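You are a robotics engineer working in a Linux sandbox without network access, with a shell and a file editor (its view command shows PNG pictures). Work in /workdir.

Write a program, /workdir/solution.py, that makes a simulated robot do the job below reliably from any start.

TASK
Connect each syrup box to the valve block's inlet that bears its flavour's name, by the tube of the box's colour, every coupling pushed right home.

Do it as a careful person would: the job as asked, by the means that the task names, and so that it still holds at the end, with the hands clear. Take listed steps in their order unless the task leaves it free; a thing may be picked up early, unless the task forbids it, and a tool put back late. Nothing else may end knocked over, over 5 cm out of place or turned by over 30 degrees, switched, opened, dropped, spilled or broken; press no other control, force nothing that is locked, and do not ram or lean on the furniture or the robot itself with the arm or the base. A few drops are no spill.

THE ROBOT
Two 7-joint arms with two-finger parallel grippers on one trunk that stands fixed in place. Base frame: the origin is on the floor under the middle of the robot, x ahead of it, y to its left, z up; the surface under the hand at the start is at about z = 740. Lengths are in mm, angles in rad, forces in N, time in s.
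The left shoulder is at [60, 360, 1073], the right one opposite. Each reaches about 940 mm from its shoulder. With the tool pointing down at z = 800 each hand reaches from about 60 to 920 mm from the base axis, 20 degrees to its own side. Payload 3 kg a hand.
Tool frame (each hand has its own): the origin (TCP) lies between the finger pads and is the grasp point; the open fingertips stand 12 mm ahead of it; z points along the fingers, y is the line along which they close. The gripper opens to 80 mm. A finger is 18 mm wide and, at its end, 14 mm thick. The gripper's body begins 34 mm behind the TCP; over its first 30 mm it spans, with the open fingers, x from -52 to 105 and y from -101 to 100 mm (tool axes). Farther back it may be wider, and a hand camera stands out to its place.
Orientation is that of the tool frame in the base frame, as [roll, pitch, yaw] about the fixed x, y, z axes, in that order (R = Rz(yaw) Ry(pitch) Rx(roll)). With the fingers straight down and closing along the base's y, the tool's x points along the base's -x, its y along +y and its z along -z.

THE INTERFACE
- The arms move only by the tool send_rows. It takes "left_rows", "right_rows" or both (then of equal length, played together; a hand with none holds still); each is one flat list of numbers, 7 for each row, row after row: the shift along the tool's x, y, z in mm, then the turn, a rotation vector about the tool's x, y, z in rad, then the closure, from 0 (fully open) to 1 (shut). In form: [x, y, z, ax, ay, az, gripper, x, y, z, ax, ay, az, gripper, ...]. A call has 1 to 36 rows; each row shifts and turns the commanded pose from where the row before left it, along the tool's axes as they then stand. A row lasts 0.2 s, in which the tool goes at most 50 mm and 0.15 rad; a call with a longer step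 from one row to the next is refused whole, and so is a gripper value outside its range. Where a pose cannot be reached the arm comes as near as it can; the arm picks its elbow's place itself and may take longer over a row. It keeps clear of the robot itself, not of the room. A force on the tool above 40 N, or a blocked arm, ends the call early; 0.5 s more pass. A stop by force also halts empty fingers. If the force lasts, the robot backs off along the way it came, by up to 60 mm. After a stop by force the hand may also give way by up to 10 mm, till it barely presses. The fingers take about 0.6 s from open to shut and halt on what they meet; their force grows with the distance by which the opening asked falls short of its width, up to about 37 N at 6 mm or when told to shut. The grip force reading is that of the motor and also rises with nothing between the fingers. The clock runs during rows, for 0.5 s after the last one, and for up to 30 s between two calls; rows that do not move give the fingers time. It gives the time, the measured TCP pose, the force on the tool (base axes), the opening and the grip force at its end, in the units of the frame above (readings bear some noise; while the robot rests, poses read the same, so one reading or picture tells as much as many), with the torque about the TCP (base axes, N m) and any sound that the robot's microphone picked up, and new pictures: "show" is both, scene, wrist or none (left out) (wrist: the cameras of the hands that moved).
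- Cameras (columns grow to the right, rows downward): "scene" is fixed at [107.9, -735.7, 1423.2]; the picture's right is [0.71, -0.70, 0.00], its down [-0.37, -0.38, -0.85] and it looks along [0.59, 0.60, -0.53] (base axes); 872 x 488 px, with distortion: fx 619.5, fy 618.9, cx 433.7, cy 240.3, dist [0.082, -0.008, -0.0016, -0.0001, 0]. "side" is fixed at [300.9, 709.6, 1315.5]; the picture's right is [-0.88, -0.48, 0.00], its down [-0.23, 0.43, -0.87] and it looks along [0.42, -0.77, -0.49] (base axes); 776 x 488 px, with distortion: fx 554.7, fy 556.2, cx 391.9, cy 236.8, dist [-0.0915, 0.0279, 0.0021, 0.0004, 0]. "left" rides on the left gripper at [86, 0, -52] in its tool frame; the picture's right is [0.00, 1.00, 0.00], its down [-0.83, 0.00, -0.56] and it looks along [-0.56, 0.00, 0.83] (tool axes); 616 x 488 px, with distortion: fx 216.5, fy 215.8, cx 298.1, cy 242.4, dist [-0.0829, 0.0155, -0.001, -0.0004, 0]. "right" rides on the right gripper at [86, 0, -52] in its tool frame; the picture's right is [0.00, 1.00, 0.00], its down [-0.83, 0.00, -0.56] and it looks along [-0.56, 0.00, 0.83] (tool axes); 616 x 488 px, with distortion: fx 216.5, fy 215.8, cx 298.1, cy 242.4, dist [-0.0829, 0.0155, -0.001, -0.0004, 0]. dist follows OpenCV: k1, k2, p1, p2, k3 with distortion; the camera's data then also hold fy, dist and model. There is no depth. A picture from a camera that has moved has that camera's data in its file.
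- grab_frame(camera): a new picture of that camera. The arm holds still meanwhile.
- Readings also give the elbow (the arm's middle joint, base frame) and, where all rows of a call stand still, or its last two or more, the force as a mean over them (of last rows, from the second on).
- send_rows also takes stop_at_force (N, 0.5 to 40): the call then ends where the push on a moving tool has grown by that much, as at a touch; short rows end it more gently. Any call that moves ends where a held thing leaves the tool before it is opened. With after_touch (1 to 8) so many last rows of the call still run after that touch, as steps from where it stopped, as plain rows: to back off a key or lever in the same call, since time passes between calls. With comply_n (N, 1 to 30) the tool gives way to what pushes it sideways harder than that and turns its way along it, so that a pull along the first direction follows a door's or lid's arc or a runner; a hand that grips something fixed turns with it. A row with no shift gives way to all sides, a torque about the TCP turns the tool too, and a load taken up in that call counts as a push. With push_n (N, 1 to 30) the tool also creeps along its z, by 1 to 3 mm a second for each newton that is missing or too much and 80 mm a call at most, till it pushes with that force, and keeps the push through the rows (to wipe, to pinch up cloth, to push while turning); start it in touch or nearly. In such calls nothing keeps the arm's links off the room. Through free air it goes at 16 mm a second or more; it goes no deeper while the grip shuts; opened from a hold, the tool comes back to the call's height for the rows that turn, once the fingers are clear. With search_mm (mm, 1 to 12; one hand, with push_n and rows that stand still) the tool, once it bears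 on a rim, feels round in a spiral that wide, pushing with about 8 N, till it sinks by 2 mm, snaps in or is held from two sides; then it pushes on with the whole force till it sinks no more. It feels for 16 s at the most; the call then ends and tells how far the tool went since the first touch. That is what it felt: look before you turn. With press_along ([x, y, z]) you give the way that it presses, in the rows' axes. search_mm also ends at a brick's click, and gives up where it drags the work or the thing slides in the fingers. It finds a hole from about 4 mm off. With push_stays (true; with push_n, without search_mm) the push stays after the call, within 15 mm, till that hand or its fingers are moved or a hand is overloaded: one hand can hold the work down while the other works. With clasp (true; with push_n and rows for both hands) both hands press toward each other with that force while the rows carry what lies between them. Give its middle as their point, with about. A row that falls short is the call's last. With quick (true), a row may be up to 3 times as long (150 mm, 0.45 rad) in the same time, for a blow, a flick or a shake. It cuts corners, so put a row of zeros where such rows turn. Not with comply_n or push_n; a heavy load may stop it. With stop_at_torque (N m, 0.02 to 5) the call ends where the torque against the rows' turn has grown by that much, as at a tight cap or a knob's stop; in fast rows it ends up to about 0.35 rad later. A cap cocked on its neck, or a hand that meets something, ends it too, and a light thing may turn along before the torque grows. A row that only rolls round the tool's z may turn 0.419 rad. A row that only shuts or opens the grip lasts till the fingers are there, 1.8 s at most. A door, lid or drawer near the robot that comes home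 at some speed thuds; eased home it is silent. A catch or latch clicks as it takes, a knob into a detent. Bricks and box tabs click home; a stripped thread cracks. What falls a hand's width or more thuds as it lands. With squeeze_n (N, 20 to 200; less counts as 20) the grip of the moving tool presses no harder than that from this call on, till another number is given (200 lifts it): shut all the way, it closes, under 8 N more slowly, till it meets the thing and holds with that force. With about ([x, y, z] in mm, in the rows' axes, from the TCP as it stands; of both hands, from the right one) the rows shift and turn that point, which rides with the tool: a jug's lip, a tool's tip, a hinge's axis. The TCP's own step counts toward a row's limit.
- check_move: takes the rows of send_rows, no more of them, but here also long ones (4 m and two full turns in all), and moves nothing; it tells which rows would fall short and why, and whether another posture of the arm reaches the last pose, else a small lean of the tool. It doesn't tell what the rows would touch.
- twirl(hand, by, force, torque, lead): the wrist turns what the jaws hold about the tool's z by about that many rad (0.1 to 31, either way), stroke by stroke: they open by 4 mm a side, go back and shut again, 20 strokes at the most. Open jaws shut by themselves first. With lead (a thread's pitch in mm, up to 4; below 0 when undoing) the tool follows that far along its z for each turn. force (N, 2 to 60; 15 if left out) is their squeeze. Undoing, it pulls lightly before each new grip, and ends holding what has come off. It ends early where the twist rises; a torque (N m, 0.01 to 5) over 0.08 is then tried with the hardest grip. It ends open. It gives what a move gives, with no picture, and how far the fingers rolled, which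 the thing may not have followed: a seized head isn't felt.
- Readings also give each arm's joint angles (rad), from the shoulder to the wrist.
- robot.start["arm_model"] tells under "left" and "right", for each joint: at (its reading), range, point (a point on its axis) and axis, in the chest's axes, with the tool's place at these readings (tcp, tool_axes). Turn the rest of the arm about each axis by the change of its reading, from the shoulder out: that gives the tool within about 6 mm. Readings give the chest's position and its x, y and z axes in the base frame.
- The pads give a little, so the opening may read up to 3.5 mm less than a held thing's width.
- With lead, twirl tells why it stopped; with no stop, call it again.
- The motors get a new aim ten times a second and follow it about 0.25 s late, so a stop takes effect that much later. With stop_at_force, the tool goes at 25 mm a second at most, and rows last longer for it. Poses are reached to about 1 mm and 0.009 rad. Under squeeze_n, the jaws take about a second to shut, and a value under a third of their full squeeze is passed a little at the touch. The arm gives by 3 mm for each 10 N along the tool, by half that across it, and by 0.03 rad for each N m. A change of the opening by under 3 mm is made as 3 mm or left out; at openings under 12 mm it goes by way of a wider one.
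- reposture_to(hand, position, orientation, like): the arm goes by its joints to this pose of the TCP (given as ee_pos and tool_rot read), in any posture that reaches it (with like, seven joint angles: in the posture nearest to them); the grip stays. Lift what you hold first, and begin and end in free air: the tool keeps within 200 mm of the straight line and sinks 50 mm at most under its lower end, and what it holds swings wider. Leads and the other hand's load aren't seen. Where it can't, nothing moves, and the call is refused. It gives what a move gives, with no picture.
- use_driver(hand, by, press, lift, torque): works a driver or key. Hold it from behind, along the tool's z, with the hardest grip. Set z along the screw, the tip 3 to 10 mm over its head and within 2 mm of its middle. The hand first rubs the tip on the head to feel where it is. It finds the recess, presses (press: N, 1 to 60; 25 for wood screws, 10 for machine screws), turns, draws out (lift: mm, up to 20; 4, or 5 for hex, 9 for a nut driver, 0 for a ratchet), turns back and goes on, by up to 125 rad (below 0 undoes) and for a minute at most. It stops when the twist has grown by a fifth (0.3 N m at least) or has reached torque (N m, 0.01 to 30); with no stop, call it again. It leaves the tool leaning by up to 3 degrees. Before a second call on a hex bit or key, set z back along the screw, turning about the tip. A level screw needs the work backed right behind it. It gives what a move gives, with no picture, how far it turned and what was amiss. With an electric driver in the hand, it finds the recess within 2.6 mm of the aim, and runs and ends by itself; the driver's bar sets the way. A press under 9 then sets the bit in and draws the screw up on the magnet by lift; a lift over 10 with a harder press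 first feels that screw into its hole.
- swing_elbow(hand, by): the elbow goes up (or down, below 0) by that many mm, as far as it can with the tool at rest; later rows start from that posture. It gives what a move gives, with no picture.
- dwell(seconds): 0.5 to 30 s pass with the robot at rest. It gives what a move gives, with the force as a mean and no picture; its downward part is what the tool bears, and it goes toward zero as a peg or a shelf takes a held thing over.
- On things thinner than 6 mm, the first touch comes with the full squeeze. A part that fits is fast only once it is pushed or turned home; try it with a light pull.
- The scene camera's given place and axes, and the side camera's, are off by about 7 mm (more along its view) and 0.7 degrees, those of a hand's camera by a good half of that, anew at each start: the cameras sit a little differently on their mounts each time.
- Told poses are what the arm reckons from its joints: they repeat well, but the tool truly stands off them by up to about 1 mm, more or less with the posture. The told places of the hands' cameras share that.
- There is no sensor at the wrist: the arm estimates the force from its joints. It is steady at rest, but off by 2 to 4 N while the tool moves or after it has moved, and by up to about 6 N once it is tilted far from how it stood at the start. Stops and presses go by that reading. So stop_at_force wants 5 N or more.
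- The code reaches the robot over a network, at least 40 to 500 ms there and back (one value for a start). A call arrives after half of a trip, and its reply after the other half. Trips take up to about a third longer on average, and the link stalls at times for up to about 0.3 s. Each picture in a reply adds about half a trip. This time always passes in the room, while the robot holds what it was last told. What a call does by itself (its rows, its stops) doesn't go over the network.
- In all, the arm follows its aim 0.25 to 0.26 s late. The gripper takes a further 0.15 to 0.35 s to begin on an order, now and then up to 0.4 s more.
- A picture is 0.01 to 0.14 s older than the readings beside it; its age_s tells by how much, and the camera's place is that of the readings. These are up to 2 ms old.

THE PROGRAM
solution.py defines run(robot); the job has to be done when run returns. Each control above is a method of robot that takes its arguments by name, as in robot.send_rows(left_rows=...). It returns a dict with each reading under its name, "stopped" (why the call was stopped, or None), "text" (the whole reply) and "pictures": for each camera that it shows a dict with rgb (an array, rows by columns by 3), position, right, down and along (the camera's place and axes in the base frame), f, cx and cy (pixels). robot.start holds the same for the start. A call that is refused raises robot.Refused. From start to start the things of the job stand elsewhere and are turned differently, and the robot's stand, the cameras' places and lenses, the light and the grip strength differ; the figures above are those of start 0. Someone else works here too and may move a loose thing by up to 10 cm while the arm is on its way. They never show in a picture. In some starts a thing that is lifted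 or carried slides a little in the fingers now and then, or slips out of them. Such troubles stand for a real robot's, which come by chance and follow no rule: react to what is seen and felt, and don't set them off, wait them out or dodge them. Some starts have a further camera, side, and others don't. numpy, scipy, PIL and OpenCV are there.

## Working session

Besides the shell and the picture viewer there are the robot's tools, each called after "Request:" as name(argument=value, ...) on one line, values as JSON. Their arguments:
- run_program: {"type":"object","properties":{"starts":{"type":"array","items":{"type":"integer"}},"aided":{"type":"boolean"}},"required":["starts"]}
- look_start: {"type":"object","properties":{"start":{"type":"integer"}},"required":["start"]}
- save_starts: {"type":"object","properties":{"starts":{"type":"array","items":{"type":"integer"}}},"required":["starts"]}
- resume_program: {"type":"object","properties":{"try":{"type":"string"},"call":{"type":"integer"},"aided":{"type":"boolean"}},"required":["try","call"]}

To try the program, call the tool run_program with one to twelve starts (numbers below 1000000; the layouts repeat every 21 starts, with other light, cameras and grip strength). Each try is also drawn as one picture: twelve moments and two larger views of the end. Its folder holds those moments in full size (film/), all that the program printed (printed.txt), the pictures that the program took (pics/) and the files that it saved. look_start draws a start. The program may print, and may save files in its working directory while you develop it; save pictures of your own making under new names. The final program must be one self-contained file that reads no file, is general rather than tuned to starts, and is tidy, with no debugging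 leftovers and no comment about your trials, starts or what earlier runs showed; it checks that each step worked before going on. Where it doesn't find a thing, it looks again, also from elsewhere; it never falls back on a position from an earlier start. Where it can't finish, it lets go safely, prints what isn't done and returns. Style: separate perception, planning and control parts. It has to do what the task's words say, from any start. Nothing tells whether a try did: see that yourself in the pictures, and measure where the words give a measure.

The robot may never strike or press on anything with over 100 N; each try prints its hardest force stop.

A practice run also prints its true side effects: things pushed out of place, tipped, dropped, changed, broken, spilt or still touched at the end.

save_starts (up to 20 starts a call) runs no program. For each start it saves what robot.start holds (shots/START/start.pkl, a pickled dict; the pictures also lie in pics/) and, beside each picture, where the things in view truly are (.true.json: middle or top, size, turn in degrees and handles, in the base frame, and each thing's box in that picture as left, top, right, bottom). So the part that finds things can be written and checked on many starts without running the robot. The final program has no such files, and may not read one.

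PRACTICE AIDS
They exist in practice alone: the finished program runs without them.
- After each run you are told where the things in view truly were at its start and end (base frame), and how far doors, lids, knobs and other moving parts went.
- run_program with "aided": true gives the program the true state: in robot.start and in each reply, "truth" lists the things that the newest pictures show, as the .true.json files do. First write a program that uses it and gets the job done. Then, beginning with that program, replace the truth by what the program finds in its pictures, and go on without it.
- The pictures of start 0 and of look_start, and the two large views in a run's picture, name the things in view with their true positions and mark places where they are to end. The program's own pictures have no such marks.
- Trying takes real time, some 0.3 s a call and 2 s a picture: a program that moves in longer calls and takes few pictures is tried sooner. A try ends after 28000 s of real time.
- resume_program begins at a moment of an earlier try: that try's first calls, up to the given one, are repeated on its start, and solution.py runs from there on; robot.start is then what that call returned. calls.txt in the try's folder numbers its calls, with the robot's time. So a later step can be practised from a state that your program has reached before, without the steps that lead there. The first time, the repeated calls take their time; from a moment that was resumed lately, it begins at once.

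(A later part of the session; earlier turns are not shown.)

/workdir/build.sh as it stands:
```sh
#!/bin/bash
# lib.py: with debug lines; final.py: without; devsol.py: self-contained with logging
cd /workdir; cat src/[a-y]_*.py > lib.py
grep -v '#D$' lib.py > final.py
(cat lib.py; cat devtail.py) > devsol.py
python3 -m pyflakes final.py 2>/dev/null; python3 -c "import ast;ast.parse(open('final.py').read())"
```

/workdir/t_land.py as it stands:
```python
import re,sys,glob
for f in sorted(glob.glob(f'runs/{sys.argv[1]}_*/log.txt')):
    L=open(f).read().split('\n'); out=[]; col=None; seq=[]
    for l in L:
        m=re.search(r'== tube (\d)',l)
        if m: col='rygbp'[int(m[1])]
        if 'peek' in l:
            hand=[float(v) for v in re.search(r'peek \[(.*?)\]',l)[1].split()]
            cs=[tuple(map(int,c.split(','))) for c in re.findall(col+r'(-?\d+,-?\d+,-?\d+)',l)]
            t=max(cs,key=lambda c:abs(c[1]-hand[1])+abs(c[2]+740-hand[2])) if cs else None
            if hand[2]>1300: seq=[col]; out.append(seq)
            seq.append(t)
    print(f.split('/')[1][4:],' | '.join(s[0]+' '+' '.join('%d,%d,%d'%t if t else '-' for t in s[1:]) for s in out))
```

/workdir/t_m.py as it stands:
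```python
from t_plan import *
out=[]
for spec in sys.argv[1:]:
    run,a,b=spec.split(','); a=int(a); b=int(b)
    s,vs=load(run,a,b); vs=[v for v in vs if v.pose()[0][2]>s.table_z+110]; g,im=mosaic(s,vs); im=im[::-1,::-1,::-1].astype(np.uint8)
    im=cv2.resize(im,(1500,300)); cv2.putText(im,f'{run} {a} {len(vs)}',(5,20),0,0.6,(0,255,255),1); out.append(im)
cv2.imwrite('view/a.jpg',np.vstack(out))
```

```bash
cd /workdir && time timeout 560 python3 t_next.py 034_start12,7 034_start17,4 034_start18,5 034_start90,6 033_start5,6 033_start52,6 033_start36,4 033_start24,5 | sed 's/^03._start//'
```

```text
12 36 r~p@229:764,-174/722,362 y~p@-219:655,-369/589,173 g~r@-90b@5:752,-378/778,167 b~r@-75g@73:719,-279/757,263 p~:632,-252/700,284 | p>676,-524(22) r>L707,-174(49) g<L641,167(233) p>676,-524(22) y<622,500(18) r<634,500(131)Hp b>658,-524(175)Hr
12 68 r~:764,-174/722,362 y~:641,-369/574,170 g~r@-91b@7:751,-375/778,167 b~r@-75g@76:716,-276/760,263 p~:661,-528/673,14 | y<622,500(26) r<670,500(31) r>L707,-174(30) g<L677,167(162) y<622,500(26) r<670,500(31) b>688,-524(186)Hr
12 98 r~:764,-174/721,362 y~:619,-36/616,509 g~r@-93b@8:751,-375/778,167 b~r@-75g@74:716,-276/760,263 p~:661,-528/673,26 | r<670,500(30) r>L707,-174(30) g<L683,167(177) r<670,500(30) b>688,-524(182)Hr y>L653,-36(17)
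12 131 r~:767,-21/656,509 y~:619,-36/616,509 g~r@37b@4:752,-378/778,167 b~r@29g@76:716,-276/752,263 p~:661,-528/673,14 | r>L725,-21(21) g<L701,167(117) b>670,-524(128)Hr y>L653,-36(37)
12 183 r~:776,-102/664,431 y~:619,-36/616,509 g~r@31b@-66:743,-366/782,173 b~r@-4g@119:694,-321/766,212 p~:661,-528/673,14 | r>L701,-102(58) g<L689,173(125) b>694,-524(163)Hr y>L653,-36(38)
12 228 r~:766,-105/664,431 y~:619,-36/616,506 g~r@-54b@-143:724,-528/778,5 b~r@-51:694,-324/764,212 p~:661,-528/673,14 | r>L707,-105(30) b>688,-524(280)Hr y>L653,-36(38)
12 275 r~:725,-111/664,431 y~:619,-36/616,506 g~r@-70b@-208:727,-570/737,-39 b~r@-51g@-111:601,-528/727,-3 p~b@-279:661,-528/673,14 | r>L641,-111(42) b>L722,-528(277) g<682,25(144) y>L653,-36(38)
17 36 r~:732,-224/741,318 y~:599,-434/644,111 g~:744,-419/765,132 b~p@-145:666,-359/687,183 p~:684,-263/659,294 | y<637,453(4) p>631,-574(27) r<679,453(54) p<L723,294(57) p>L638,-263(99) y<637,453(4) p>631,-574(27) r<679,453(54) b>733,-574(53)Hp
17 67 r~:732,-224/741,318 y~:620,-83/636,462 g~:744,-419/765,132 b~p@-146:666,-359/687,183 p~:684,-263/660,294 | p>631,-574(27) r<679,453(54) p<L723,294(55) p>L638,-263(27) p>631,-574(27) r<679,453(54) b>727,-574(53)Hp
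17 98 r~:732,-224/741,318 y~:621,-83/636,462 g~:746,-422/765,129 b~p@-31:666,-362/687,183 p~:690,-80/680,477 | p>715,-574(160) r<679,453(116) p<L729,477(84) p>L650,-80(20) p>715,-574(160) r<679,453(116) b>733,-574(85)Hp
17 131 r~:720,-68/594,462 y~r@257:621,-83/636,462 g~:746,-419/764,129 b~r@99p@41:666,-359/687,183 p~r@162:690,-80/681,477 | r<L704,462(54) p>L650,-80(78) p>721,-574(164)Hr b>619,-574(76)Hp
18 36 r~:783,-341/750,198 y~:673,-503/648,42 g~r@-275:762,-500/772,45 b~:721,-443/696,108 p~:615,-431/597,111 | p>626,-625(7) y<650,401(1) b>722,-625(0) r<680,401(57) r>L735,-341(24) p>626,-625(7) y<650,401(1) b>722,-625(0) r<680,401(57)
18 69 r~:784,-341/751,195 y~:673,-500/648,42 g~r@-275:762,-497/772,45 b~:720,-443/694,108 p~:618,-629/603,-86 | y<650,401(1) b>722,-625(1) r<680,401(57) r>L735,-341(25) y<650,401(1) b>722,-625(1) r<680,401(57)
18 100 r~:784,-341/750,195 y~:657,-140/649,408 g~r@-275:762,-497/772,42 b~:721,-443/694,108 p~:619,-629/603,-89 | b>722,-625(0) r<680,401(57) r>L735,-341(25) b>722,-625(0) r<680,401(57) p<L681,-89(60)
18 129 r~:784,-341/750,198 y~:657,-140/649,408 g~r@-277:760,-497/772,42 b~:706,-629/699,-89 p~:618,-629/603,-89 | r<680,401(35) r>L735,-341(25) r<680,401(35) p<L675,-89(66)
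18 161 r~:783,-113/694,423 y~:657,-140/649,408 g~r@-65:762,-497/774,45 b~:706,-629/699,-89 p~:619,-629/603,-86 | r>L735,-113(24) p<L675,-86(65)
90 35 r~:735,-135/754,416 y~p@-7:648,-219/622,308 g~:744,-249/775,290 b~:658,-339/699,203 p~:523,-117/678,398 | p>623,-470(132) b>659,-470(0) r<677,550(93) p>623,-470(132) b>659,-470(0) r<677,550(93) y<623,550(10)Hp
90 68 r~:735,-132/754,416 y~p@-148:648,-219/622,308 g~:744,-249/774,290 b~:660,-339/699,203 p~:612,-477/627,71 | b>659,-470(1) r<677,550(69) b>659,-470(1) r<677,550(69) y<623,550(2)Hp p<L654,71(95)
90 100 r~:735,-132/754,416 y~p@-148:648,-219/624,308 g~:744,-249/775,290 b~:664,-474/687,71 p~:612,-477/625,68 | r<677,550(46) r<677,550(46) y<623,550(2)Hp p<L654,68(95)
90 129 r~:729,20/658,554 y~p@-144:648,-219/622,308 g~:744,-249/774,290 b~:664,-474/688,68 p~:612,-477/625,68 | y<623,550(2)Hp p<L654,68(95)
90 174 r~:729,20/658,557 y~:627,14/616,557 g~:744,-249/774,290 b~:664,-474/688,68 p~:613,-474/607,71 | p<L660,71(26) y>L654,14(13)
90 205 r~:729,20/658,554 y~:663,14/615,554 g~:744,-249/774,290 b~:664,-474/687,71 p~:613,-474/607,71 | p<L654,71(65)
5 36 r~:731,-244/706,295 y~p@-39:596,-361/619,178 g~:742,-343/754,199 b~:674,-340/703,202 p~r@226b@149:562,-124/742,379 | b>675,-522(5) r<693,504(126) b>675,-522(5) r<693,504(126) y<687,504(45) p>621,-522(31)
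5 68 r~:731,-244/706,295 y~p@-40:596,-361/619,181 g~:742,-343/754,199 b~:694,-28/674,514 p~r@227b@127:562,-124/742,382 | b>687,-522(4) r<693,504(108) b>L598,-28(220) b>687,-522(4) r<693,504(108) y<621,504(54) p>621,-522(31)Hb
5 98 r~:722,-16/611,511 y~p@-40:596,-361/619,178 g~:742,-343/755,199 b~r@206:694,-28/676,511 p~r@136b@128:562,-124/742,382 | b>L592,-28(280) y<597,504(124) b>687,-522(4)Hr p>621,-522(31)Hb
5 132 r~y@245:718,-16/607,511 y~p@11:640,-25/706,514 g~:742,-343/754,199 b~r@203y@349:694,-28/661,511 p~r@137b@128:559,-124/742,382 | p>621,-522(75)Hb b>687,-522(4)Hy
5 177 r~:709,-22/605,508 y~p@-102:631,-541/650,1 g~:742,-343/754,199 b~r@196p@128:691,-31/661,511 p~r@142b@128:644,-154/742,382 | y<597,504(105) b>687,-522(35)Hr p>681,-522(53)Hb
5 214 r~y@327:715,-22/595,508 y~p@20:661,-28/634,511 g~:742,-343/754,199 b~r@199:695,-31/677,511 p~r@142b@131:629,-151/742,382 | b>L622,-31(214) b>687,-522(5)Hr p>627,-522(89)Hb
52 36 r~:723,-210/723,335 y~:630,-288/573,251 g~:750,-366/768,179 b~p@-50:709,-279/639,257 p~b@-17:660,-225/678,326 | y<617,503(32) r<683,503(41) p<L606,326(63) p>L726,-225(168) y<617,503(32) r<683,503(41) b>731,-524(193)Hp p>659,-524(39)
52 67 r~:721,-210/723,335 y~:609,-33/615,512 g~:750,-366/768,179 b~p@-50:709,-282/639,257 p~b@-15:666,-228/678,326 | r<683,503(41) p<L612,326(113) p>L727,-228(168) r<683,503(41) b>731,-524(197)Hp p>659,-524(43)
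52 98 r~:715,-30/675,509 y~:609,-33/615,512 g~:750,-366/768,179 b~p@-50:709,-282/639,257 p~b@-17:664,-228/679,329 | p<L612,329(115) p>L727,-228(148) b>731,-524(73)Hp p>659,-524(41)
52 142 r~:715,-30/675,509 y~:609,-33/615,512 g~:750,-366/768,179 b~p@-137:615,-528/652,14 p~b@-18:633,-225/679,329 | b<L694,14(21) p>L679,-225(40) p>599,-524(204)
52 187 r~:715,-30/690,512 y~:609,-33/604,512 g~:750,-366/768,179 b~:615,-525/642,14 p~:660,-33/646,524 | p>677,-524(32) p>677,-524(32)
52 223 r~:715,-30/688,512 y~:609,-33/604,512 g~:750,-366/768,179 b~:615,-525/642,14 p~:676,-528/655,14 | y>L690,-33(40)
36 35 r~:718,-135/723,413 y~:600,-315/642,227 g~:744,-315/759,227 b~:705,-300/667,239 p~b@104:675,-213/706,329 | y<641,551(1) b>701,-473(34) r<659,551(156) b>L642,-300(33) y<641,551(1) b>701,-473(34) r<659,551(156) p>659,-473(11)
36 63 r~:720,-132/723,413 y~:622,17/639,557 g~:744,-315/759,227 b~:703,-303/667,239 p~b@104:675,-213/706,329 | b>701,-473(34) r<671,551(173) b>L642,-303(32) b>701,-473(34) r<671,551(173) p>659,-473(11)
36 99 r~:717,41/711,578 y~:622,17/622,557 g~:742,-315/763,227 b~:697,17/666,557 p~b@202:675,-213/706,341 | b>701,-473(25) b>L648,17(26) b>701,-473(25) p>677,-473(29)Hb
36 141 r~:723,41/709,578 y~:621,17/622,557 g~:744,-315/763,227 b~:681,17/666,557 p~:670,-477/699,65 | b>623,-473(63) b>623,-473(63)
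24 36 r~:781,-168/748,374 y~:586,-288/622,251 g~r@-103:764,-366/772,176 b~:719,-366/724,179 p~:670,-219/704,338 | y<621,501(2) p>669,-524(1) b>717,-524(2) r<627,501(200) r>L724,-168(61) y<621,501(2) p>669,-524(1) b>717,-524(2) r<627,501(200)
24 64 r~:782,-168/748,374 y~:601,-33/619,509 g~r@-103:766,-366/772,176 b~:719,-366/724,179 p~:676,-219/700,323 | p>675,-524(1) b>717,-524(2) r<627,501(231) r>L724,-168(65) p>675,-524(1) b>717,-524(2) r<627,501(231)
24 94 r~:781,-168/748,374 y~:601,-33/619,509 g~r@-103:766,-366/772,176 b~:719,-366/724,179 p~:674,-525/685,14 | b>717,-524(2) r<663,501(136) r>L724,-168(62) b>717,-524(2) r<663,501(136) y>L652,-33(25)
24 138 r~:782,-168/748,374 y~:601,-33/620,509 g~r@-103:766,-366/772,176 b~:724,-528/716,14 p~:676,-528/685,14 | r<663,501(63) r>L628,-168(100) r<663,501(63) y>L652,-33(25)
24 166 r~:778,2/658,524 y~:601,-33/619,509 g~r@65:766,-366/773,179 b~:722,-528/716,14 p~:676,-528/685,14 | r>L724,2(58) y>L652,-33(25)
real	3m30.121s
user	3m23.113s
sys	0m7.048s
```

```bash
cd /workdir && python3 t_m.py 033_start52,87,98 033_start52,131,142 033_start5,25,36 033_start36,24,35 034_start17,25,36
```

```text
(no output)
```

View /workdir/view/a.jpg

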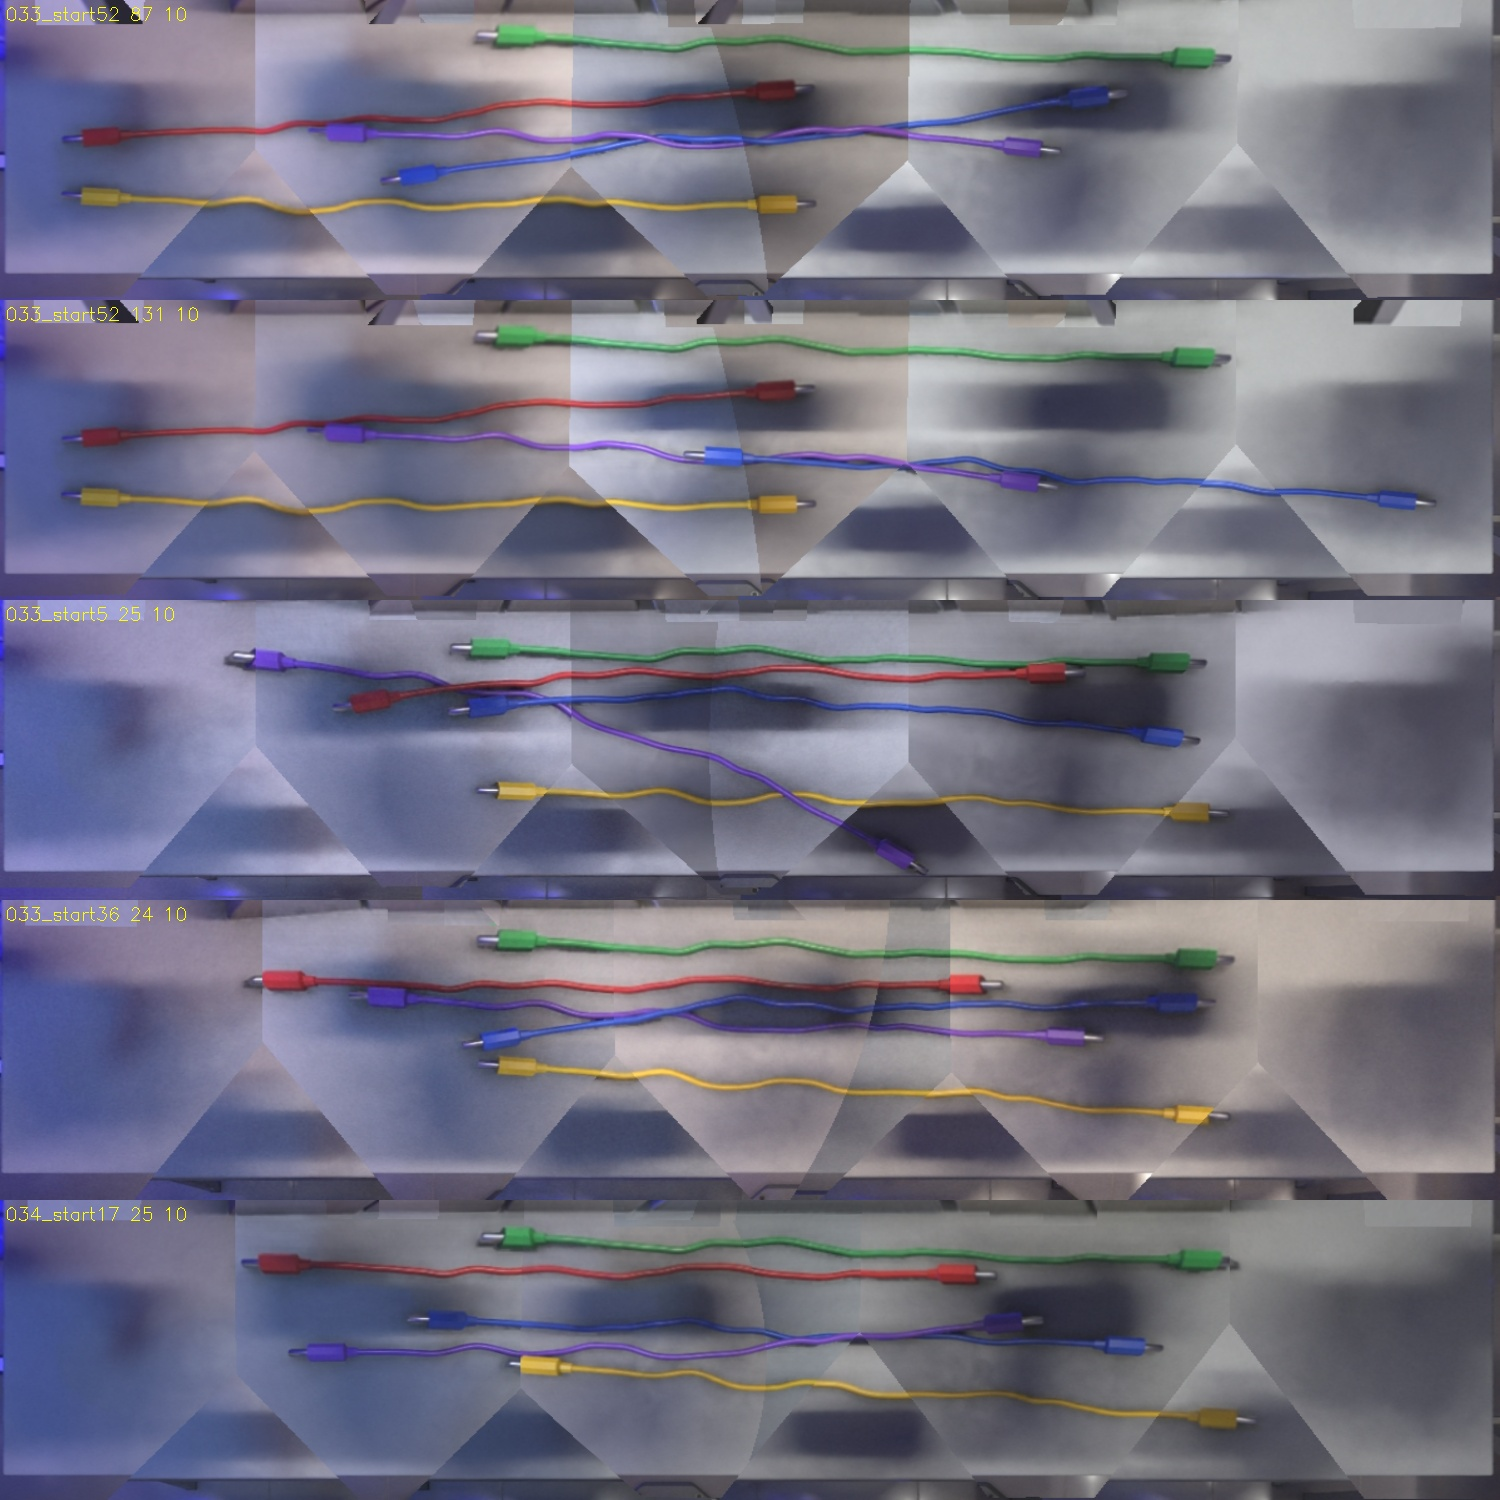

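```bash
cd /workdir && sed -i 's/1300/1280/' t_land.py && python3 t_land.py 034 | tail -30; ./build.sh && cp devsol.py solution.py
```

```text
start100 p 643,-565,60 675,-578,9 661,-524,9 | y 649,489,58 656,434,9 644,381,9 | b 646,-552,60 660,-495,9 623,-428,9 | r 645,539,61 656,520,9 642,467,9
start12 b 643,-549,63 646,-494,9 629,-441,9 | p 638,-566,61 657,-577,9 641,-523,9 | r 640,539,63 663,522,9 644,464,9
start17 y 662,445,64 662,392,9 648,337,9 | r 650,496,64 675,472,9 654,413,9 | p 646,-612,63 648,-627,9 637,-574,9
start18 y 664,392,62 649,336,9 635,276,9 | b 648,-655,63 651,-598,9 635,-538,9 | r 659,442,64 673,419,9 652,362,9
start84 y 659,445,63 663,386,9 645,329,9 | p 635,-620,64 637,-627,9 628,-574,9 | b 648,-604,65 619,-546,9 607,-485,9 | r 652,487,63 675,470,9 654,412,9
start85 y 649,495,62 676,432,9 659,377,9 | p 647,-565,63 666,-578,9 652,-525,9 | b 647,-554,63 663,-496,9 627,-429,9 | r 649,539,63 663,521,9 645,463,9
start86 y 658,444,62 669,386,9 652,331,9 | p 645,-615,63 640,-631,9 631,-575,9 | b 670,-596,65 641,-549,9 616,-485,9 | r 651,491,65 660,467,9 645,415,9
start90 p 647,-507,60 612,-530,9 602,-473,9 | b 650,-503,63 674,-445,9 634,-379,9 | r 647,585,60 653,572,9 638,517,9
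start91 y 649,495,63 676,435,9 657,379,9 | p 644,-566,63 628,-578,9 619,-523,9 | b 647,-554,63 652,-498,9 621,-429,9 | r 648,542,64 671,519,9 653,463,9
start92 y 649,494,62 662,436,9 657,361,9 | p 648,-564,64 633,-575,9 624,-525,9 | r 650,543,64 663,522,9 643,463,9 | b 647,-552,62 655,-494,9 628,-432,9
start95 y 651,493,62 662,436,9 644,378,9 | p 634,-569,63 632,-575,9 623,-524,9 | r 640,541,63 661,519,9 642,463,9 | b 639,-551,64 665,-491,9 626,-429,9
start97 y 657,448,62 665,390,9 646,328,9 | p 648,-610,61 656,-626,9 645,-575,9 | b 648,-601,63 646,-546,9 628,-483,9 | r 651,493,64 664,470,9 647,413,9
```

Request:
run_program(starts=[33,38,39,27,73,57,26,66,56,30,54,59], aided=true)

```text
start 33: the program ran to its end; ended at 1790 s after 736 calls; force stops 0; side effects: none; picture: runs/035_start33/film.png
truly, at the start (base frame, mm): red tube middle [718.0, 88.0, 746.0]; red coupling middle [722.0, 359.0, 748.0], turned 137.0 degrees; red coupling middle [765.0, -180.0, 749.0], turned -75.0 degrees; yellow tube middle [627.0, -99.0, 748.0]; yellow coupling middle [586.0, 171.0, 748.0], turned -167.0 degrees; yellow coupling middle [654.0, -372.0, 748.0], turned 1.0 degrees; green tube middle [753.0, -103.0, 745.0]; green coupling middle [777.0, 169.0, 749.0], turned -101.0 degrees; green coupling middle [750.0, -377.0, 748.0], turned 32.0 degrees; blue tube middle [744.0, -10.0, 746.0]; blue coupling middle [755.0, 263.0, 748.0], turned -178.0 degrees; blue coupling middle [715.0, -283.0, 748.0], turned -7.0 degrees; purple tube middle [677.0, 11.0, 748.0]; purple coupling middle [698.0, 284.0, 748.0], turned 180.0 degrees; purple coupling middle [630.0, -258.0, 749.0], turned -16.0 degrees; tonic syrup box middle [880.0, 240.0, 840.0],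 turned -90.0 degrees
truly, at the end (base frame, mm): red tube middle [657.0, 188.0, 769.0]; red coupling middle [784.0, 34.0, 792.0], turned 73.0 degrees; red coupling middle [774.0, 353.0, 792.0], turned 96.0 degrees; yellow tube middle [658.0, 94.0, 768.0]; yellow coupling middle [784.0, -50.0, 792.0], turned 30.0 degrees; yellow coupling middle [784.0, 240.0, 792.0], turned 107.0 degrees; green tube middle [654.0, -3.0, 765.0]; green coupling middle [784.0, 130.0, 792.0], turned -89.0 degrees; green coupling middle [783.0, -134.0, 792.0], turned -91.0 degrees; blue tube middle [649.0, -121.0, 768.0]; blue coupling middle [784.0, -230.0, 791.0], turned 73.0 degrees; blue coupling middle [784.0, -8.0, 792.0], turned -153.0 degrees; purple tube middle [658.0, -220.0, 766.0]; purple coupling middle [793.0, -349.0, 792.0], turned 75.0 degrees; purple coupling middle [783.0, -92.0, 792.0], turned 104.0 degrees

start 38: the program ran to its end; ended at 1590 s after 628 calls; force stops 0; side effects: none; picture: runs/035_start38/film.png
truly, at the start (base frame, mm): red tube middle [736.0, 42.0, 744.0]; red coupling middle [741.0, 316.0, 748.0], turned 93.0 degrees; red coupling middle [731.0, -232.0, 748.0], turned 7.0 degrees; yellow tube middle [623.0, -167.0, 744.0]; yellow coupling middle [646.0, 107.0, 748.0], turned 3.0 degrees; yellow coupling middle [597.0, -439.0, 748.0], turned 152.0 degrees; green tube middle [756.0, -146.0, 744.0]; green coupling middle [765.0, 127.0, 748.0], turned 94.0 degrees; green coupling middle [744.0, -420.0, 748.0], turned 7.0 degrees; blue tube middle [678.0, -89.0, 744.0]; blue coupling middle [689.0, 185.0, 748.0], turned 33.0 degrees; blue coupling middle [664.0, -362.0, 748.0], turned 103.0 degrees; purple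 tube middle [665.0, 5.0, 746.0]; purple coupling middle [659.0, 279.0, 748.0], turned 18.0 degrees; purple coupling middle [686.0, -268.0, 748.0], turned -85.0 degrees; lagoon syrup box middle [880.0, -280.0, 840.0], turned -90.0 degrees
truly, at the end (base frame, mm): red tube middle [660.0, 141.0, 769.0]; red coupling middle [784.0, -16.0, 792.0], turned 60.0 degrees; red coupling middle [781.0, 300.0, 792.0], turned 101.0 degrees; yellow tube middle [657.0, 47.0, 768.0]; yellow coupling middle [784.0, -100.0, 792.0], turned 46.0 degrees; yellow coupling middle [784.0, 190.0, 792.0], turned 90.0 degrees; green tube middle [654.0, -53.0, 765.0]; green coupling middle [784.0, 80.0, 792.0], turned -89.0 degrees; green coupling middle [784.0, -184.0, 792.0], turned -91.0 degrees; blue tube middle [649.0, -170.0, 768.0]; blue coupling middle [784.0, -280.0, 791.0], turned 70.0 degrees; blue coupling middle [784.0, -58.0, 792.0], turned 105.0 degrees; purple tube middle [653.0, -266.0, 766.0]; purple coupling middle [783.0, -390.0, 792.0], turned -85.0 degrees; purple coupling middle [784.0, -142.0, 792.0], turned 120.0 degrees

start 39: the program ran to its end; ended at 1725 s after 698 calls; force stops 0; side effects: none; picture: runs/035_start39/film.png
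truly, at the start (base frame, mm): red tube middle [746.0, -75.0, 744.0]; red coupling middle [750.0, 199.0, 748.0], turned 110.0 degrees; red coupling middle [783.0, -344.0, 748.0], turned -73.0 degrees; yellow tube middle [661.0, -232.0, 744.0]; yellow coupling middle [646.0, 41.0, 748.0], turned 5.0 degrees; yellow coupling middle [674.0, -506.0, 748.0], turned 178.0 degrees; green tube middle [767.0, -230.0, 744.0]; green coupling middle [772.0, 44.0, 748.0], turned 76.0 degrees; green coupling middle [760.0, -504.0, 748.0], turned 3.0 degrees; blue tube middle [706.0, -168.0, 744.0]; blue coupling middle [693.0, 106.0, 748.0], turned 47.0 degrees; blue coupling middle [722.0, -441.0, 748.0], turned 50.0 degrees; purple tube middle [604.0, -163.0, 744.0]; purple coupling middle [595.0, 111.0, 748.0], turned 5.0 degrees; purple coupling middle [616.0, -436.0, 748.0], turned 172.0 degrees
truly, at the end (base frame, mm): red tube middle [662.0, 92.0, 769.0]; red coupling middle [784.0, -66.0, 792.0], turned 81.0 degrees; red coupling middle [784.0, 250.0, 792.0], turned 93.0 degrees; yellow tube middle [658.0, -6.0, 768.0]; yellow coupling middle [784.0, -150.0, 792.0], turned -85.0 degrees; yellow coupling middle [783.0, 140.0, 792.0], turned 164.0 degrees; green tube middle [654.0, -102.0, 765.0]; green coupling middle [783.0, 30.0, 792.0], turned -89.0 degrees; green coupling middle [784.0, -234.0, 792.0], turned -91.0 degrees; blue tube middle [649.0, -222.0, 769.0]; blue coupling middle [784.0, -330.0, 792.0], turned 89.0 degrees; blue coupling middle [783.0, -108.0, 792.0], turned -120.0 degrees; purple tube middle [652.0, -317.0, 766.0]; purple coupling middle [783.0, -440.0, 792.0], turned 90.0 degrees; purple coupling middle [784.0, -192.0, 792.0], turned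 125.0 degrees

start 27: the program ran to its end; ended at 1785 s after 664 calls; force stops 0; side effects: none; picture: runs/035_start27/film.png
truly, at the start (base frame, mm): red tube middle [743.0, 141.0, 744.0]; red coupling middle [755.0, 415.0, 748.0], turned 39.0 degrees; red coupling middle [732.0, -133.0, 748.0], turned 13.0 degrees; yellow tube middle [595.0, 42.0, 744.0]; yellow coupling middle [624.0, 308.0, 748.0], turned -13.0 degrees; yellow coupling middle [649.0, -222.0, 748.0], turned 180.0 degrees; green tube middle [754.0, 19.0, 744.0]; green coupling middle [776.0, 292.0, 748.0], turned 43.0 degrees; green coupling middle [743.0, -255.0, 748.0], turned 19.0 degrees; blue tube middle [679.0, -67.0, 744.0]; blue coupling middle [701.0, 206.0, 748.0], turned 23.0 degrees; blue coupling middle [656.0, -340.0, 748.0], turned 22.0 degrees; purple tube middle [621.0, 131.0, 745.0]; purple coupling middle [680.0, 397.0, 748.0], turned 1.0 degrees; purple coupling middle [520.0, -121.0, 732.0], turned -132.0 degrees; tonic syrup box middle [880.0, 290.0, 840.0], turned -90.0 degrees
truly, at the end (base frame, mm): red tube middle [660.0, 242.0, 769.0]; red coupling middle [783.0, 84.0, 792.0], turned 10.0 degrees; red coupling middle [779.0, 405.0, 792.0], turned 101.0 degrees; yellow tube middle [658.0, 145.0, 766.0]; yellow coupling middle [784.0, 0.0, 792.0], turned 24.0 degrees; yellow coupling middle [784.0, 290.0, 792.0], turned 94.0 degrees; green tube middle [655.0, 48.0, 764.0]; green coupling middle [784.0, 180.0, 792.0], turned 58.0 degrees; green coupling middle [784.0, -84.0, 792.0], turned -94.0 degrees; blue tube middle [649.0, -70.0, 768.0]; blue coupling middle [783.0, -180.0, 792.0], turned -119.0 degrees; blue coupling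 middle [784.0, 42.0, 792.0], turned -114.0 degrees; purple tube middle [654.0, -165.0, 766.0]; purple coupling middle [788.0, -292.0, 792.0], turned 53.0 degrees; purple coupling middle [784.0, -42.0, 792.0], turned -117.0 degrees; cola syrup box middle [875.0, 412.0, 840.0], turned -86.0 degrees

start 73: the program ran to its end; ended at 1848 s after 730 calls; force stops 0; side effects: none; picture: runs/035_start73/film.png
truly, at the start (base frame, mm): red tube middle [723.0, 58.0, 744.0]; red coupling middle [723.0, 332.0, 748.0], turned 97.0 degrees; red coupling middle [722.0, -216.0, 748.0], turned 9.0 degrees; yellow tube middle [603.0, -19.0, 744.0]; yellow coupling middle [571.0, 253.0, 748.0], turned 8.0 degrees; yellow coupling middle [633.0, -292.0, 748.0], turned -178.0 degrees; green tube middle [759.0, -92.0, 744.0]; green coupling middle [768.0, 182.0, 748.0], turned 85.0 degrees; green coupling middle [748.0, -366.0, 748.0], turned 7.0 degrees; blue tube middle [673.0, -14.0, 746.0]; blue coupling middle [637.0, 257.0, 748.0], turned -169.0 degrees; blue coupling middle [711.0, -285.0, 748.0], turned 8.0 degrees; purple tube middle [674.0, 39.0, 747.0]; purple coupling middle [677.0, 313.0, 748.0], turned -3.0 degrees; purple coupling middle [663.0, -233.0, 748.0], turned 173.0 degrees; tonic syrup box middle [880.0, 240.0, 840.0], turned -90.0 degrees
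truly, at the end (base frame, mm): red tube middle [662.0, 192.0, 767.0]; red coupling middle [784.0, 34.0, 792.0], turned 46.0 degrees; red coupling middle [784.0, 350.0, 791.0], turned 174.0 degrees; yellow tube middle [658.0, 95.0, 766.0]; yellow coupling middle [783.0, -50.0, 792.0], turned 19.0 degrees; yellow coupling middle [784.0, 240.0, 792.0], turned 93.0 degrees; green tube middle [655.0, -2.0, 764.0]; green coupling middle [784.0, 130.0, 792.0], turned 36.0 degrees; green coupling middle [784.0, -134.0, 792.0], turned -92.0 degrees; blue tube middle [649.0, -120.0, 767.0]; blue coupling middle [784.0, -230.0, 791.0], turned 64.0 degrees; blue coupling middle [784.0, -8.0, 792.0], turned 96.0 degrees; purple tube middle [662.0, -217.0, 766.0]; purple coupling middle [803.0, -343.0, 792.0], turned 80.0 degrees; purple coupling middle [784.0, -92.0, 792.0], turned 159.0 degrees

start 57: the program ran to its end; ended at 1608 s after 649 calls; force stops 0; side effects: none; picture: runs/035_start57/film.png
truly, at the start (base frame, mm): red tube middle [721.0, 137.0, 744.0]; red coupling middle [723.0, 411.0, 748.0], turned 97.0 degrees; red coupling middle [719.0, -137.0, 748.0], turned 9.0 degrees; yellow tube middle [622.0, -44.0, 744.0]; yellow coupling middle [643.0, 229.0, 748.0], turned -3.0 degrees; yellow coupling middle [598.0, -317.0, 748.0], turned 171.0 degrees; green tube middle [752.0, -44.0, 744.0]; green coupling middle [760.0, 229.0, 748.0], turned 83.0 degrees; green coupling middle [742.0, -318.0, 748.0], turned 7.0 degrees; blue tube middle [697.0, -30.0, 746.0]; blue coupling middle [668.0, 242.0, 748.0], turned -79.0 degrees; blue coupling middle [702.0, -304.0, 748.0], turned 53.0 degrees; purple tube middle [687.0, 56.0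, 744.0]; purple coupling middle [707.0, 330.0, 748.0], turned 18.0 degrees; purple coupling middle [671.0, -217.0, 748.0], turned 107.0 degrees; tonic syrup box middle [880.0, 290.0, 840.0], turned -90.0 degrees
truly, at the end (base frame, mm): red tube middle [658.0, 237.0, 770.0]; red coupling middle [784.0, 84.0, 792.0], turned 70.0 degrees; red coupling middle [778.0, 399.0, 792.0], turned 97.0 degrees; yellow tube middle [658.0, 144.0, 769.0]; yellow coupling middle [784.0, 0.0, 792.0], turned 75.0 degrees; yellow coupling middle [784.0, 290.0, 792.0], turned 91.0 degrees; green tube middle [654.0, 48.0, 766.0]; green coupling middle [784.0, 180.0, 792.0], turned -89.0 degrees; green coupling middle [784.0, -84.0, 792.0], turned -91.0 degrees; blue tube middle [649.0, -71.0, 767.0]; blue coupling middle [784.0, -180.0, 792.0], turned 91.0 degrees; blue coupling middle [784.0, 42.0, 792.0], turned -145.0 degrees; purple tube middle [664.0, -166.0, 768.0]; purple coupling middle [808.0, -297.0, 792.0], turned 83.0 degrees; purple coupling middle [784.0, -42.0, 792.0], turned 137.0 degrees; cola syrup box middle [874.0, 409.0, 840.0], turned -84.0 degrees

start 26: the program ran to its end; ended at 2032 s after 662 calls; force stops 0; side effects: none; picture: runs/035_start26/film.png
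truly, at the start (base frame, mm): red tube middle [729.0, 22.0, 745.0]; red coupling middle [704.0, 294.0, 748.0], turned -79.0 degrees; red coupling middle [731.0, -252.0, 748.0], turned 17.0 degrees; yellow tube middle [611.0, -93.0, 744.0]; yellow coupling middle [620.0, 181.0, 748.0], turned 11.0 degrees; yellow coupling middle [599.0, -367.0, 748.0], turned 176.0 degrees; green tube middle [749.0, -73.0, 744.0]; green coupling middle [754.0, 201.0, 748.0], turned 88.0 degrees; green coupling middle [741.0, -347.0, 748.0], turned 8.0 degrees; blue tube middle [701.0, -70.0, 745.0]; blue coupling middle [699.0, 203.0, 748.0], turned -84.0 degrees; blue coupling middle [671.0, -342.0, 748.0], turned 5.0 degrees; purple tube middle [677.0, 114.0, 745.0]; purple coupling middle [744.0, 378.0, 748.0], turned 11.0 degrees; purple coupling middle [557.0, -130.0, 748.0], turned -125.0 degrees; tonic syrup box middle [880.0, 240.0, 840.0], turned -90.0 degrees
truly, at the end (base frame, mm): red tube middle [667.0, 195.0, 771.0]; red coupling middle [783.0, 34.0, 792.0], turned 73.0 degrees; red coupling middle [794.0, 356.0, 792.0], turned 91.0 degrees; yellow tube middle [658.0, 94.0, 768.0]; yellow coupling middle [784.0, -50.0, 792.0], turned -33.0 degrees; yellow coupling middle [784.0, 240.0, 792.0], turned 94.0 degrees; green tube middle [654.0, -2.0, 765.0]; green coupling middle [784.0, 130.0, 792.0], turned -89.0 degrees; green coupling middle [784.0, -134.0, 792.0], turned -90.0 degrees; blue tube middle [648.0, -121.0, 768.0]; blue coupling middle [783.0, -230.0, 792.0], turned -127.0 degrees; blue coupling middle [784.0, -8.0, 792.0], turned 143.0 degrees; purple tube middle [652.0, -223.0, 766.0]; purple coupling middle [779.0, -350.0, 792.0], turned -30.0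 degrees; purple coupling middle [783.0, -92.0, 792.0], turned 147.0 degrees

start 66: the program ran to its end; ended at 1740 s after 611 calls; force stops 0; side effects: none; picture: runs/035_start66/film.png
truly, at the start (base frame, mm): red tube middle [746.0, 97.0, 745.0]; red coupling middle [749.0, 370.0, 748.0], turned 166.0 degrees; red coupling middle [783.0, -173.0, 748.0], turned -8.0 degrees; yellow tube middle [605.0, -21.0, 744.0]; yellow coupling middle [623.0, 253.0, 748.0], turned -2.0 degrees; yellow coupling middle [585.0, -294.0, 748.0], turned 171.0 degrees; green tube middle [769.0, -95.0, 744.0]; green coupling middle [772.0, 179.0, 748.0], turned 62.0 degrees; green coupling middle [764.0, -369.0, 748.0], turned 25.0 degrees; blue tube middle [712.0, -93.0, 744.0]; blue coupling middle [726.0, 180.0, 748.0], turned 17.0 degrees; blue coupling middle [720.0, -367.0, 748.0], turned 58.0 degrees; purple tube middle [685.0, 48.0, 744.0]; purple coupling middle [702.0, 322.0, 748.0], turned 4.0 degrees; purple coupling middle [672.0, -225.0, 748.0], turned 125.0 degrees
truly, at the end (base frame, mm): red tube middle [659.0, 184.0, 767.0]; red coupling middle [784.0, 34.0, 792.0], turned -62.0 degrees; red coupling middle [779.0, 353.0, 792.0], turned 118.0 degrees; yellow tube middle [659.0, 97.0, 765.0]; yellow coupling middle [784.0, -50.0, 792.0], turned 78.0 degrees; yellow coupling middle [784.0, 240.0, 792.0], turned 129.0 degrees; green tube middle [656.0, -1.0, 764.0]; green coupling middle [784.0, 130.0, 792.0], turned 90.0 degrees; green coupling middle [783.0, -134.0, 792.0], turned 91.0 degrees; blue tube middle [649.0, -121.0, 768.0]; blue coupling middle [784.0, -231.0, 792.0], turned -110.0 degrees; blue coupling middle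 [783.0, -8.0, 792.0], turned 111.0 degrees; purple tube middle [652.0, -218.0, 766.0]; purple coupling middle [783.0, -340.0, 792.0], turned 88.0 degrees; purple coupling middle [784.0, -92.0, 792.0], turned -132.0 degrees

start 56: the program ran to its end; ended at 1735 s after 609 calls; force stops 1, the hardest at 40 N; side effects: none; picture: runs/035_start56/film.png
truly, at the start (base frame, mm): red tube middle [735.0, 33.0, 744.0]; red coupling middle [752.0, 306.0, 748.0], turned 85.0 degrees; red coupling middle [718.0, -241.0, 748.0], turned 29.0 degrees; yellow tube middle [602.0, -100.0, 744.0]; yellow coupling middle [601.0, 174.0, 748.0], turned 1.0 degrees; yellow coupling middle [600.0, -374.0, 748.0], turned 175.0 degrees; green tube middle [744.0, -149.0, 744.0]; green coupling middle [760.0, 125.0, 748.0], turned 84.0 degrees; green coupling middle [725.0, -422.0, 748.0], turned 6.0 degrees; blue tube middle [714.0, -46.0, 745.0]; blue coupling middle [769.0, 221.0, 748.0], turned -110.0 degrees; blue coupling middle [699.0, -318.0, 748.0], turned 17.0 degrees; purple tube middle [686.0, 56.0, 744.0]; purple coupling middle [710.0, 329.0, 748.0], turned -1.0 degrees; purple coupling middle [665.0, -217.0, 748.0], turned 139.0 degrees; tonic syrup box middle [880.0, 240.0, 840.0], turned -90.0 degrees
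truly, at the end (base frame, mm): red tube middle [663.0, 193.0, 771.0]; red coupling middle [784.0, 34.0, 792.0], turned 66.0 degrees; red coupling middle [786.0, 353.0, 792.0], turned 96.0 degrees; yellow tube middle [657.0, 94.0, 769.0]; yellow coupling middle [783.0, -50.0, 792.0], turned 78.0 degrees; yellow coupling middle [784.0, 240.0, 792.0], turned 91.0 degrees; green tube middle [654.0, -1.0, 766.0]; green coupling middle [784.0, 130.0, 792.0], turned -90.0 degrees; green coupling middle [784.0, -134.0, 792.0], turned -90.0 degrees; blue tube middle [649.0, -121.0, 768.0]; blue coupling middle [784.0, -230.0, 792.0], turned 75.0 degrees; blue coupling middle [783.0, -8.0, 792.0], turned 118.0 degrees; purple tube middle [662.0, -220.0, 767.0]; purple coupling middle [802.0, -347.0, 792.0], turned 106.0 degrees; purple coupling middle [783.0, -92.0, 792.0], turned -129.0 degrees

start 30: the program ran to its end; ended at 1773 s after 600 calls; force stops 0; side effects: none; picture: runs/035_start30/film.png
truly, at the start (base frame, mm): red tube middle [720.0, 30.0, 744.0]; red coupling middle [717.0, 304.0, 748.0], turned 95.0 degrees; red coupling middle [724.0, -244.0, 748.0], turned 9.0 degrees; yellow tube middle [653.0, -144.0, 744.0]; yellow coupling middle [607.0, 124.0, 748.0], turned 4.0 degrees; yellow coupling middle [657.0, -417.0, 748.0], turned 170.0 degrees; green tube middle [751.0, -108.0, 744.0]; green coupling middle [760.0, 166.0, 748.0], turned 94.0 degrees; green coupling middle [739.0, -382.0, 748.0], turned 7.0 degrees; blue tube middle [703.0, -76.0, 744.0]; blue coupling middle [700.0, 198.0, 748.0], turned 25.0 degrees; blue coupling middle [705.0, -350.0, 748.0], turned 13.0 degrees; purple tube middle [615.0, 48.0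, 744.0]; purple coupling middle [660.0, 318.0, 748.0], turned 5.0 degrees; purple coupling middle [602.0, -224.0, 748.0], turned 151.0 degrees; lagoon syrup box middle [880.0, -230.0, 840.0], turned -90.0 degrees
truly, at the end (base frame, mm): red tube middle [652.0, 189.0, 767.0]; red coupling middle [783.0, 34.0, 792.0], turned 53.0 degrees; red coupling middle [762.0, 355.0, 792.0], turned 94.0 degrees; yellow tube middle [658.0, 95.0, 766.0]; yellow coupling middle [784.0, -50.0, 792.0], turned -72.0 degrees; yellow coupling middle [784.0, 240.0, 792.0], turned 120.0 degrees; green tube middle [655.0, -2.0, 764.0]; green coupling middle [783.0, 130.0, 792.0], turned 42.0 degrees; green coupling middle [784.0, -134.0, 792.0], turned -104.0 degrees; blue tube middle [648.0, -120.0, 767.0]; blue coupling middle [783.0, -230.0, 791.0], turned 58.0 degrees; blue coupling middle [783.0, -8.0, 792.0], turned 101.0 degrees; purple tube middle [657.0, -216.0, 766.0]; purple coupling middle [792.0, -344.0, 792.0], turned 72.0 degrees; purple coupling middle [784.0, -92.0, 792.0], turned -157.0 degrees; cola syrup box middle [858.0, 362.0, 840.0], turned -86.0 degrees

start 54: the program ran to its end; ended at 1901 s after 728 calls; force stops 0; side effects: none; picture: runs/035_start54/film.png
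truly, at the start (base frame, mm): red tube middle [718.0, 88.0, 746.0]; red coupling middle [722.0, 359.0, 748.0], turned 137.0 degrees; red coupling middle [765.0, -180.0, 749.0], turned -75.0 degrees; yellow tube middle [627.0, -99.0, 748.0]; yellow coupling middle [586.0, 171.0, 748.0], turned -167.0 degrees; yellow coupling middle [654.0, -372.0, 748.0], turned 1.0 degrees; green tube middle [753.0, -103.0, 745.0]; green coupling middle [777.0, 169.0, 749.0], turned -101.0 degrees; green coupling middle [750.0, -377.0, 748.0], turned 32.0 degrees; blue tube middle [744.0, -10.0, 746.0]; blue coupling middle [755.0, 263.0, 748.0], turned -178.0 degrees; blue coupling middle [715.0, -283.0, 748.0], turned -7.0 degrees; purple tube middle [677.0, 11.0, 748.0]; purple coupling middle [698.0, 284.0, 748.0], turned 180.0 degrees; purple coupling middle [630.0, -258.0, 749.0], turned -16.0 degrees
truly, at the end (base frame, mm): red tube middle [658.0, 190.0, 767.0]; red coupling middle [784.0, 34.0, 792.0], turned -76.0 degrees; red coupling middle [774.0, 353.0, 792.0], turned 168.0 degrees; yellow tube middle [658.0, 95.0, 765.0]; yellow coupling middle [784.0, -50.0, 792.0], turned 68.0 degrees; yellow coupling middle [783.0, 240.0, 792.0], turned 108.0 degrees; green tube middle [655.0, -1.0, 764.0]; green coupling middle [784.0, 130.0, 792.0], turned 89.0 degrees; green coupling middle [783.0, -134.0, 792.0], turned -162.0 degrees; blue tube middle [649.0, -120.0, 767.0]; blue coupling middle [783.0, -230.0, 792.0], turned 93.0 degrees; blue coupling middle [784.0, -8.0, 792.0], turned -151.0 degrees; purple tube middle [659.0, -221.0, 766.0]; purple coupling middle [794.0, -349.0, 792.0], turned 87.0 degrees; purple coupling middle [784.0, -92.0, 792.0], turned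 -102.0 degrees

start 59: the program ran to its end; ended at 1721 s after 574 calls; force stops 0; side effects: none; picture: runs/035_start59/film.png
truly, at the start (base frame, mm): red tube middle [736.0, 42.0, 744.0]; red coupling middle [741.0, 316.0, 748.0], turned 93.0 degrees; red coupling middle [731.0, -232.0, 748.0], turned 7.0 degrees; yellow tube middle [623.0, -167.0, 744.0]; yellow coupling middle [646.0, 107.0, 748.0], turned 3.0 degrees; yellow coupling middle [597.0, -439.0, 748.0], turned 152.0 degrees; green tube middle [756.0, -146.0, 744.0]; green coupling middle [765.0, 127.0, 748.0], turned 94.0 degrees; green coupling middle [744.0, -420.0, 748.0], turned 7.0 degrees; blue tube middle [678.0, -89.0, 744.0]; blue coupling middle [689.0, 185.0, 748.0], turned 33.0 degrees; blue coupling middle [664.0, -362.0, 748.0], turned 103.0 degrees; purple tube middle [665.0, 5.0, 746.0]; purple coupling middle [659.0, 279.0, 748.0], turned 18.0 degrees; purple coupling middle [686.0, -268.0, 748.0], turned -85.0 degrees; tonic syrup box middle [880.0, 190.0, 840.0], turned -90.0 degrees
truly, at the end (base frame, mm): red tube middle [660.0, 141.0, 769.0]; red coupling middle [784.0, -16.0, 792.0], turned 63.0 degrees; red coupling middle [780.0, 300.0, 791.0], turned 107.0 degrees; yellow tube middle [658.0, 44.0, 768.0]; yellow coupling middle [784.0, -100.0, 792.0], turned -4.0 degrees; yellow coupling middle [784.0, 190.0, 792.0], turned 103.0 degrees; green tube middle [654.0, -51.0, 766.0]; green coupling middle [784.0, 80.0, 792.0], turned -90.0 degrees; green coupling middle [783.0, -184.0, 792.0], turned -91.0 degrees; blue tube middle [649.0, -171.0, 769.0]; blue coupling middle [784.0, -280.0, 791.0], turned 71.0 degrees; blue coupling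 middle [784.0, -58.0, 792.0], turned 100.0 degrees; purple tube middle [653.0, -267.0, 766.0]; purple coupling middle [784.0, -390.0, 792.0], turned 78.0 degrees; purple coupling middle [784.0, -142.0, 792.0], turned 116.0 degrees
```

```bash
cd /workdir && for r in runs/035_*; do echo "$r shifts $(grep -c '== shift' $r/log.txt) tubes $(grep -c '== tube' $r/log.txt) relocs $(grep -c 'moving it\|hauling' $r/log.txt) falses $(grep -c 'False$' $r/log.txt)"; grep -h "Looking\|STOP\|THUD\|caught\|box looked\|While\|posture" $r/log.txt | cut -c1-140; done; python3 t_land.py 035
```

```text
runs/035_start26 shifts 6 tubes 5 relocs 11 falses 1
runs/035_start27 shifts 6 tubes 5 relocs 11 falses 0
runs/035_start30 shifts 5 tubes 5 relocs 7 falses 0
runs/035_start33 shifts 8 tubes 5 relocs 14 falses 0
runs/035_start38 shifts 5 tubes 5 relocs 9 falses 2
runs/035_start39 shifts 6 tubes 5 relocs 14 falses 0
[315 708s]    STOP stopped in row 1 (right hand): the held thing left the tool; the commanded pose is now the measured one
runs/035_start54 shifts 8 tubes 5 relocs 14 falses 0
[50 126s]    STOP stopped in row 1 (right hand): the held thing left the tool; the commanded pose is now the measured one
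runs/035_start56 shifts 5 tubes 5 relocs 9 falses 0
[142 379s]    STOP stopped in row 1 (right hand): the force on the tool passed its limit at 40 N (the readings are from after the
runs/035_start57 shifts 6 tubes 5 relocs 10 falses 0
[291 634s]    STOP stopped in row 1 (right hand): the held thing left the tool; the commanded pose is now the measured one
runs/035_start59 shifts 5 tubes 5 relocs 6 falses 0
runs/035_start66 shifts 5 tubes 5 relocs 9 falses 0
runs/035_start73 shifts 10 tubes 5 relocs 12 falses 0
start26 y 650,494,59 677,436,9 660,380,9 | p 645,-564,63 626,-576,9 619,-525,9 | b 645,-551,62 659,-494,9 606,-432,9 | r 643,542,61 663,523,9 643,463,9
start27 p 646,-509,59 639,-528,9 630,-474,9 | y 643,543,62 656,487,9 652,419,9 | b 650,-503,62 646,-447,9 619,-380,9 | r 645,594,64 640,571,9 625,516,9
start30 p 632,-563,62 657,-579,9 644,-523,9 | y 648,496,63 649,435,9 633,379,9 | b 635,-549,62 684,-491,9 645,-430,9 | r 638,543,62 667,521,9 646,464,9
start33 y 648,495,65 666,405,9 651,384,9 | p 637,-566,62 639,-579,9 629,-525,9 | r 640,546,62 665,521,9 647,464,9 | b 639,-554,64 659,-496,9 630,-434,9
start38 p 668,-601,63 577,-619,9 575,-568,9 | y 658,444,62 681,383,9 661,329,9 | b 653,-597,63 644,-545,9 616,-481,9 | r 651,495,63 635,472,9 620,414,9
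start39 p 671,-655,64 642,-677,9 632,-623,9 | y 663,396,63 667,338,9 650,278,9 | b 650,-652,62 641,-600,9 614,-532,9 | r 660,448,63 649,420,9 632,362,9
start54 y 649,494,64 651,436,9 636,379,9 | p 640,-564,62 657,-579,9 642,-525,9 | r 640,537,62 665,518,9 648,463,9 | b 638,-549,61 661,-495,9 631,-434,9
start56 y 649,496,62 666,431,9 659,357,9 | p 649,-564,62 663,-580,9 650,-525,9 | r 648,540,64 669,518,9 650,462,9 | b 648,-551,63 659,-496,9 635,-434,9
start57 y 641,549,63 666,485,9 647,428,9 | b 649,-499,63 662,-441,9 646,-390,9 | r 647,591,63 655,569,9 638,514,9 | p 646,-509,63 667,-525,9 653,-473,9
start59 p 644,-612,63 631,-629,9 621,-572,9 | y 659,450,63 660,389,9 643,328,9 | b 644,-601,64 653,-547,9 623,-479,9 | r 650,493,63 670,470,9 650,412,9
start66 y 649,493,63 667,435,9 648,379,9 | p 642,-566,63 638,-580,9 627,-525,9 | r 640,551,63 675,522,9 654,463,9 | b 642,-554,62 658,-493,9 625,-430,9
start73 p 643,-560,60 644,-577,9 634,-525,9 | y 650,491,58 664,437,9 649,381,9 | b 645,-556,62 658,-497,9 630,-431,9 | r 649,541,63 673,520,9 654,464,9
```

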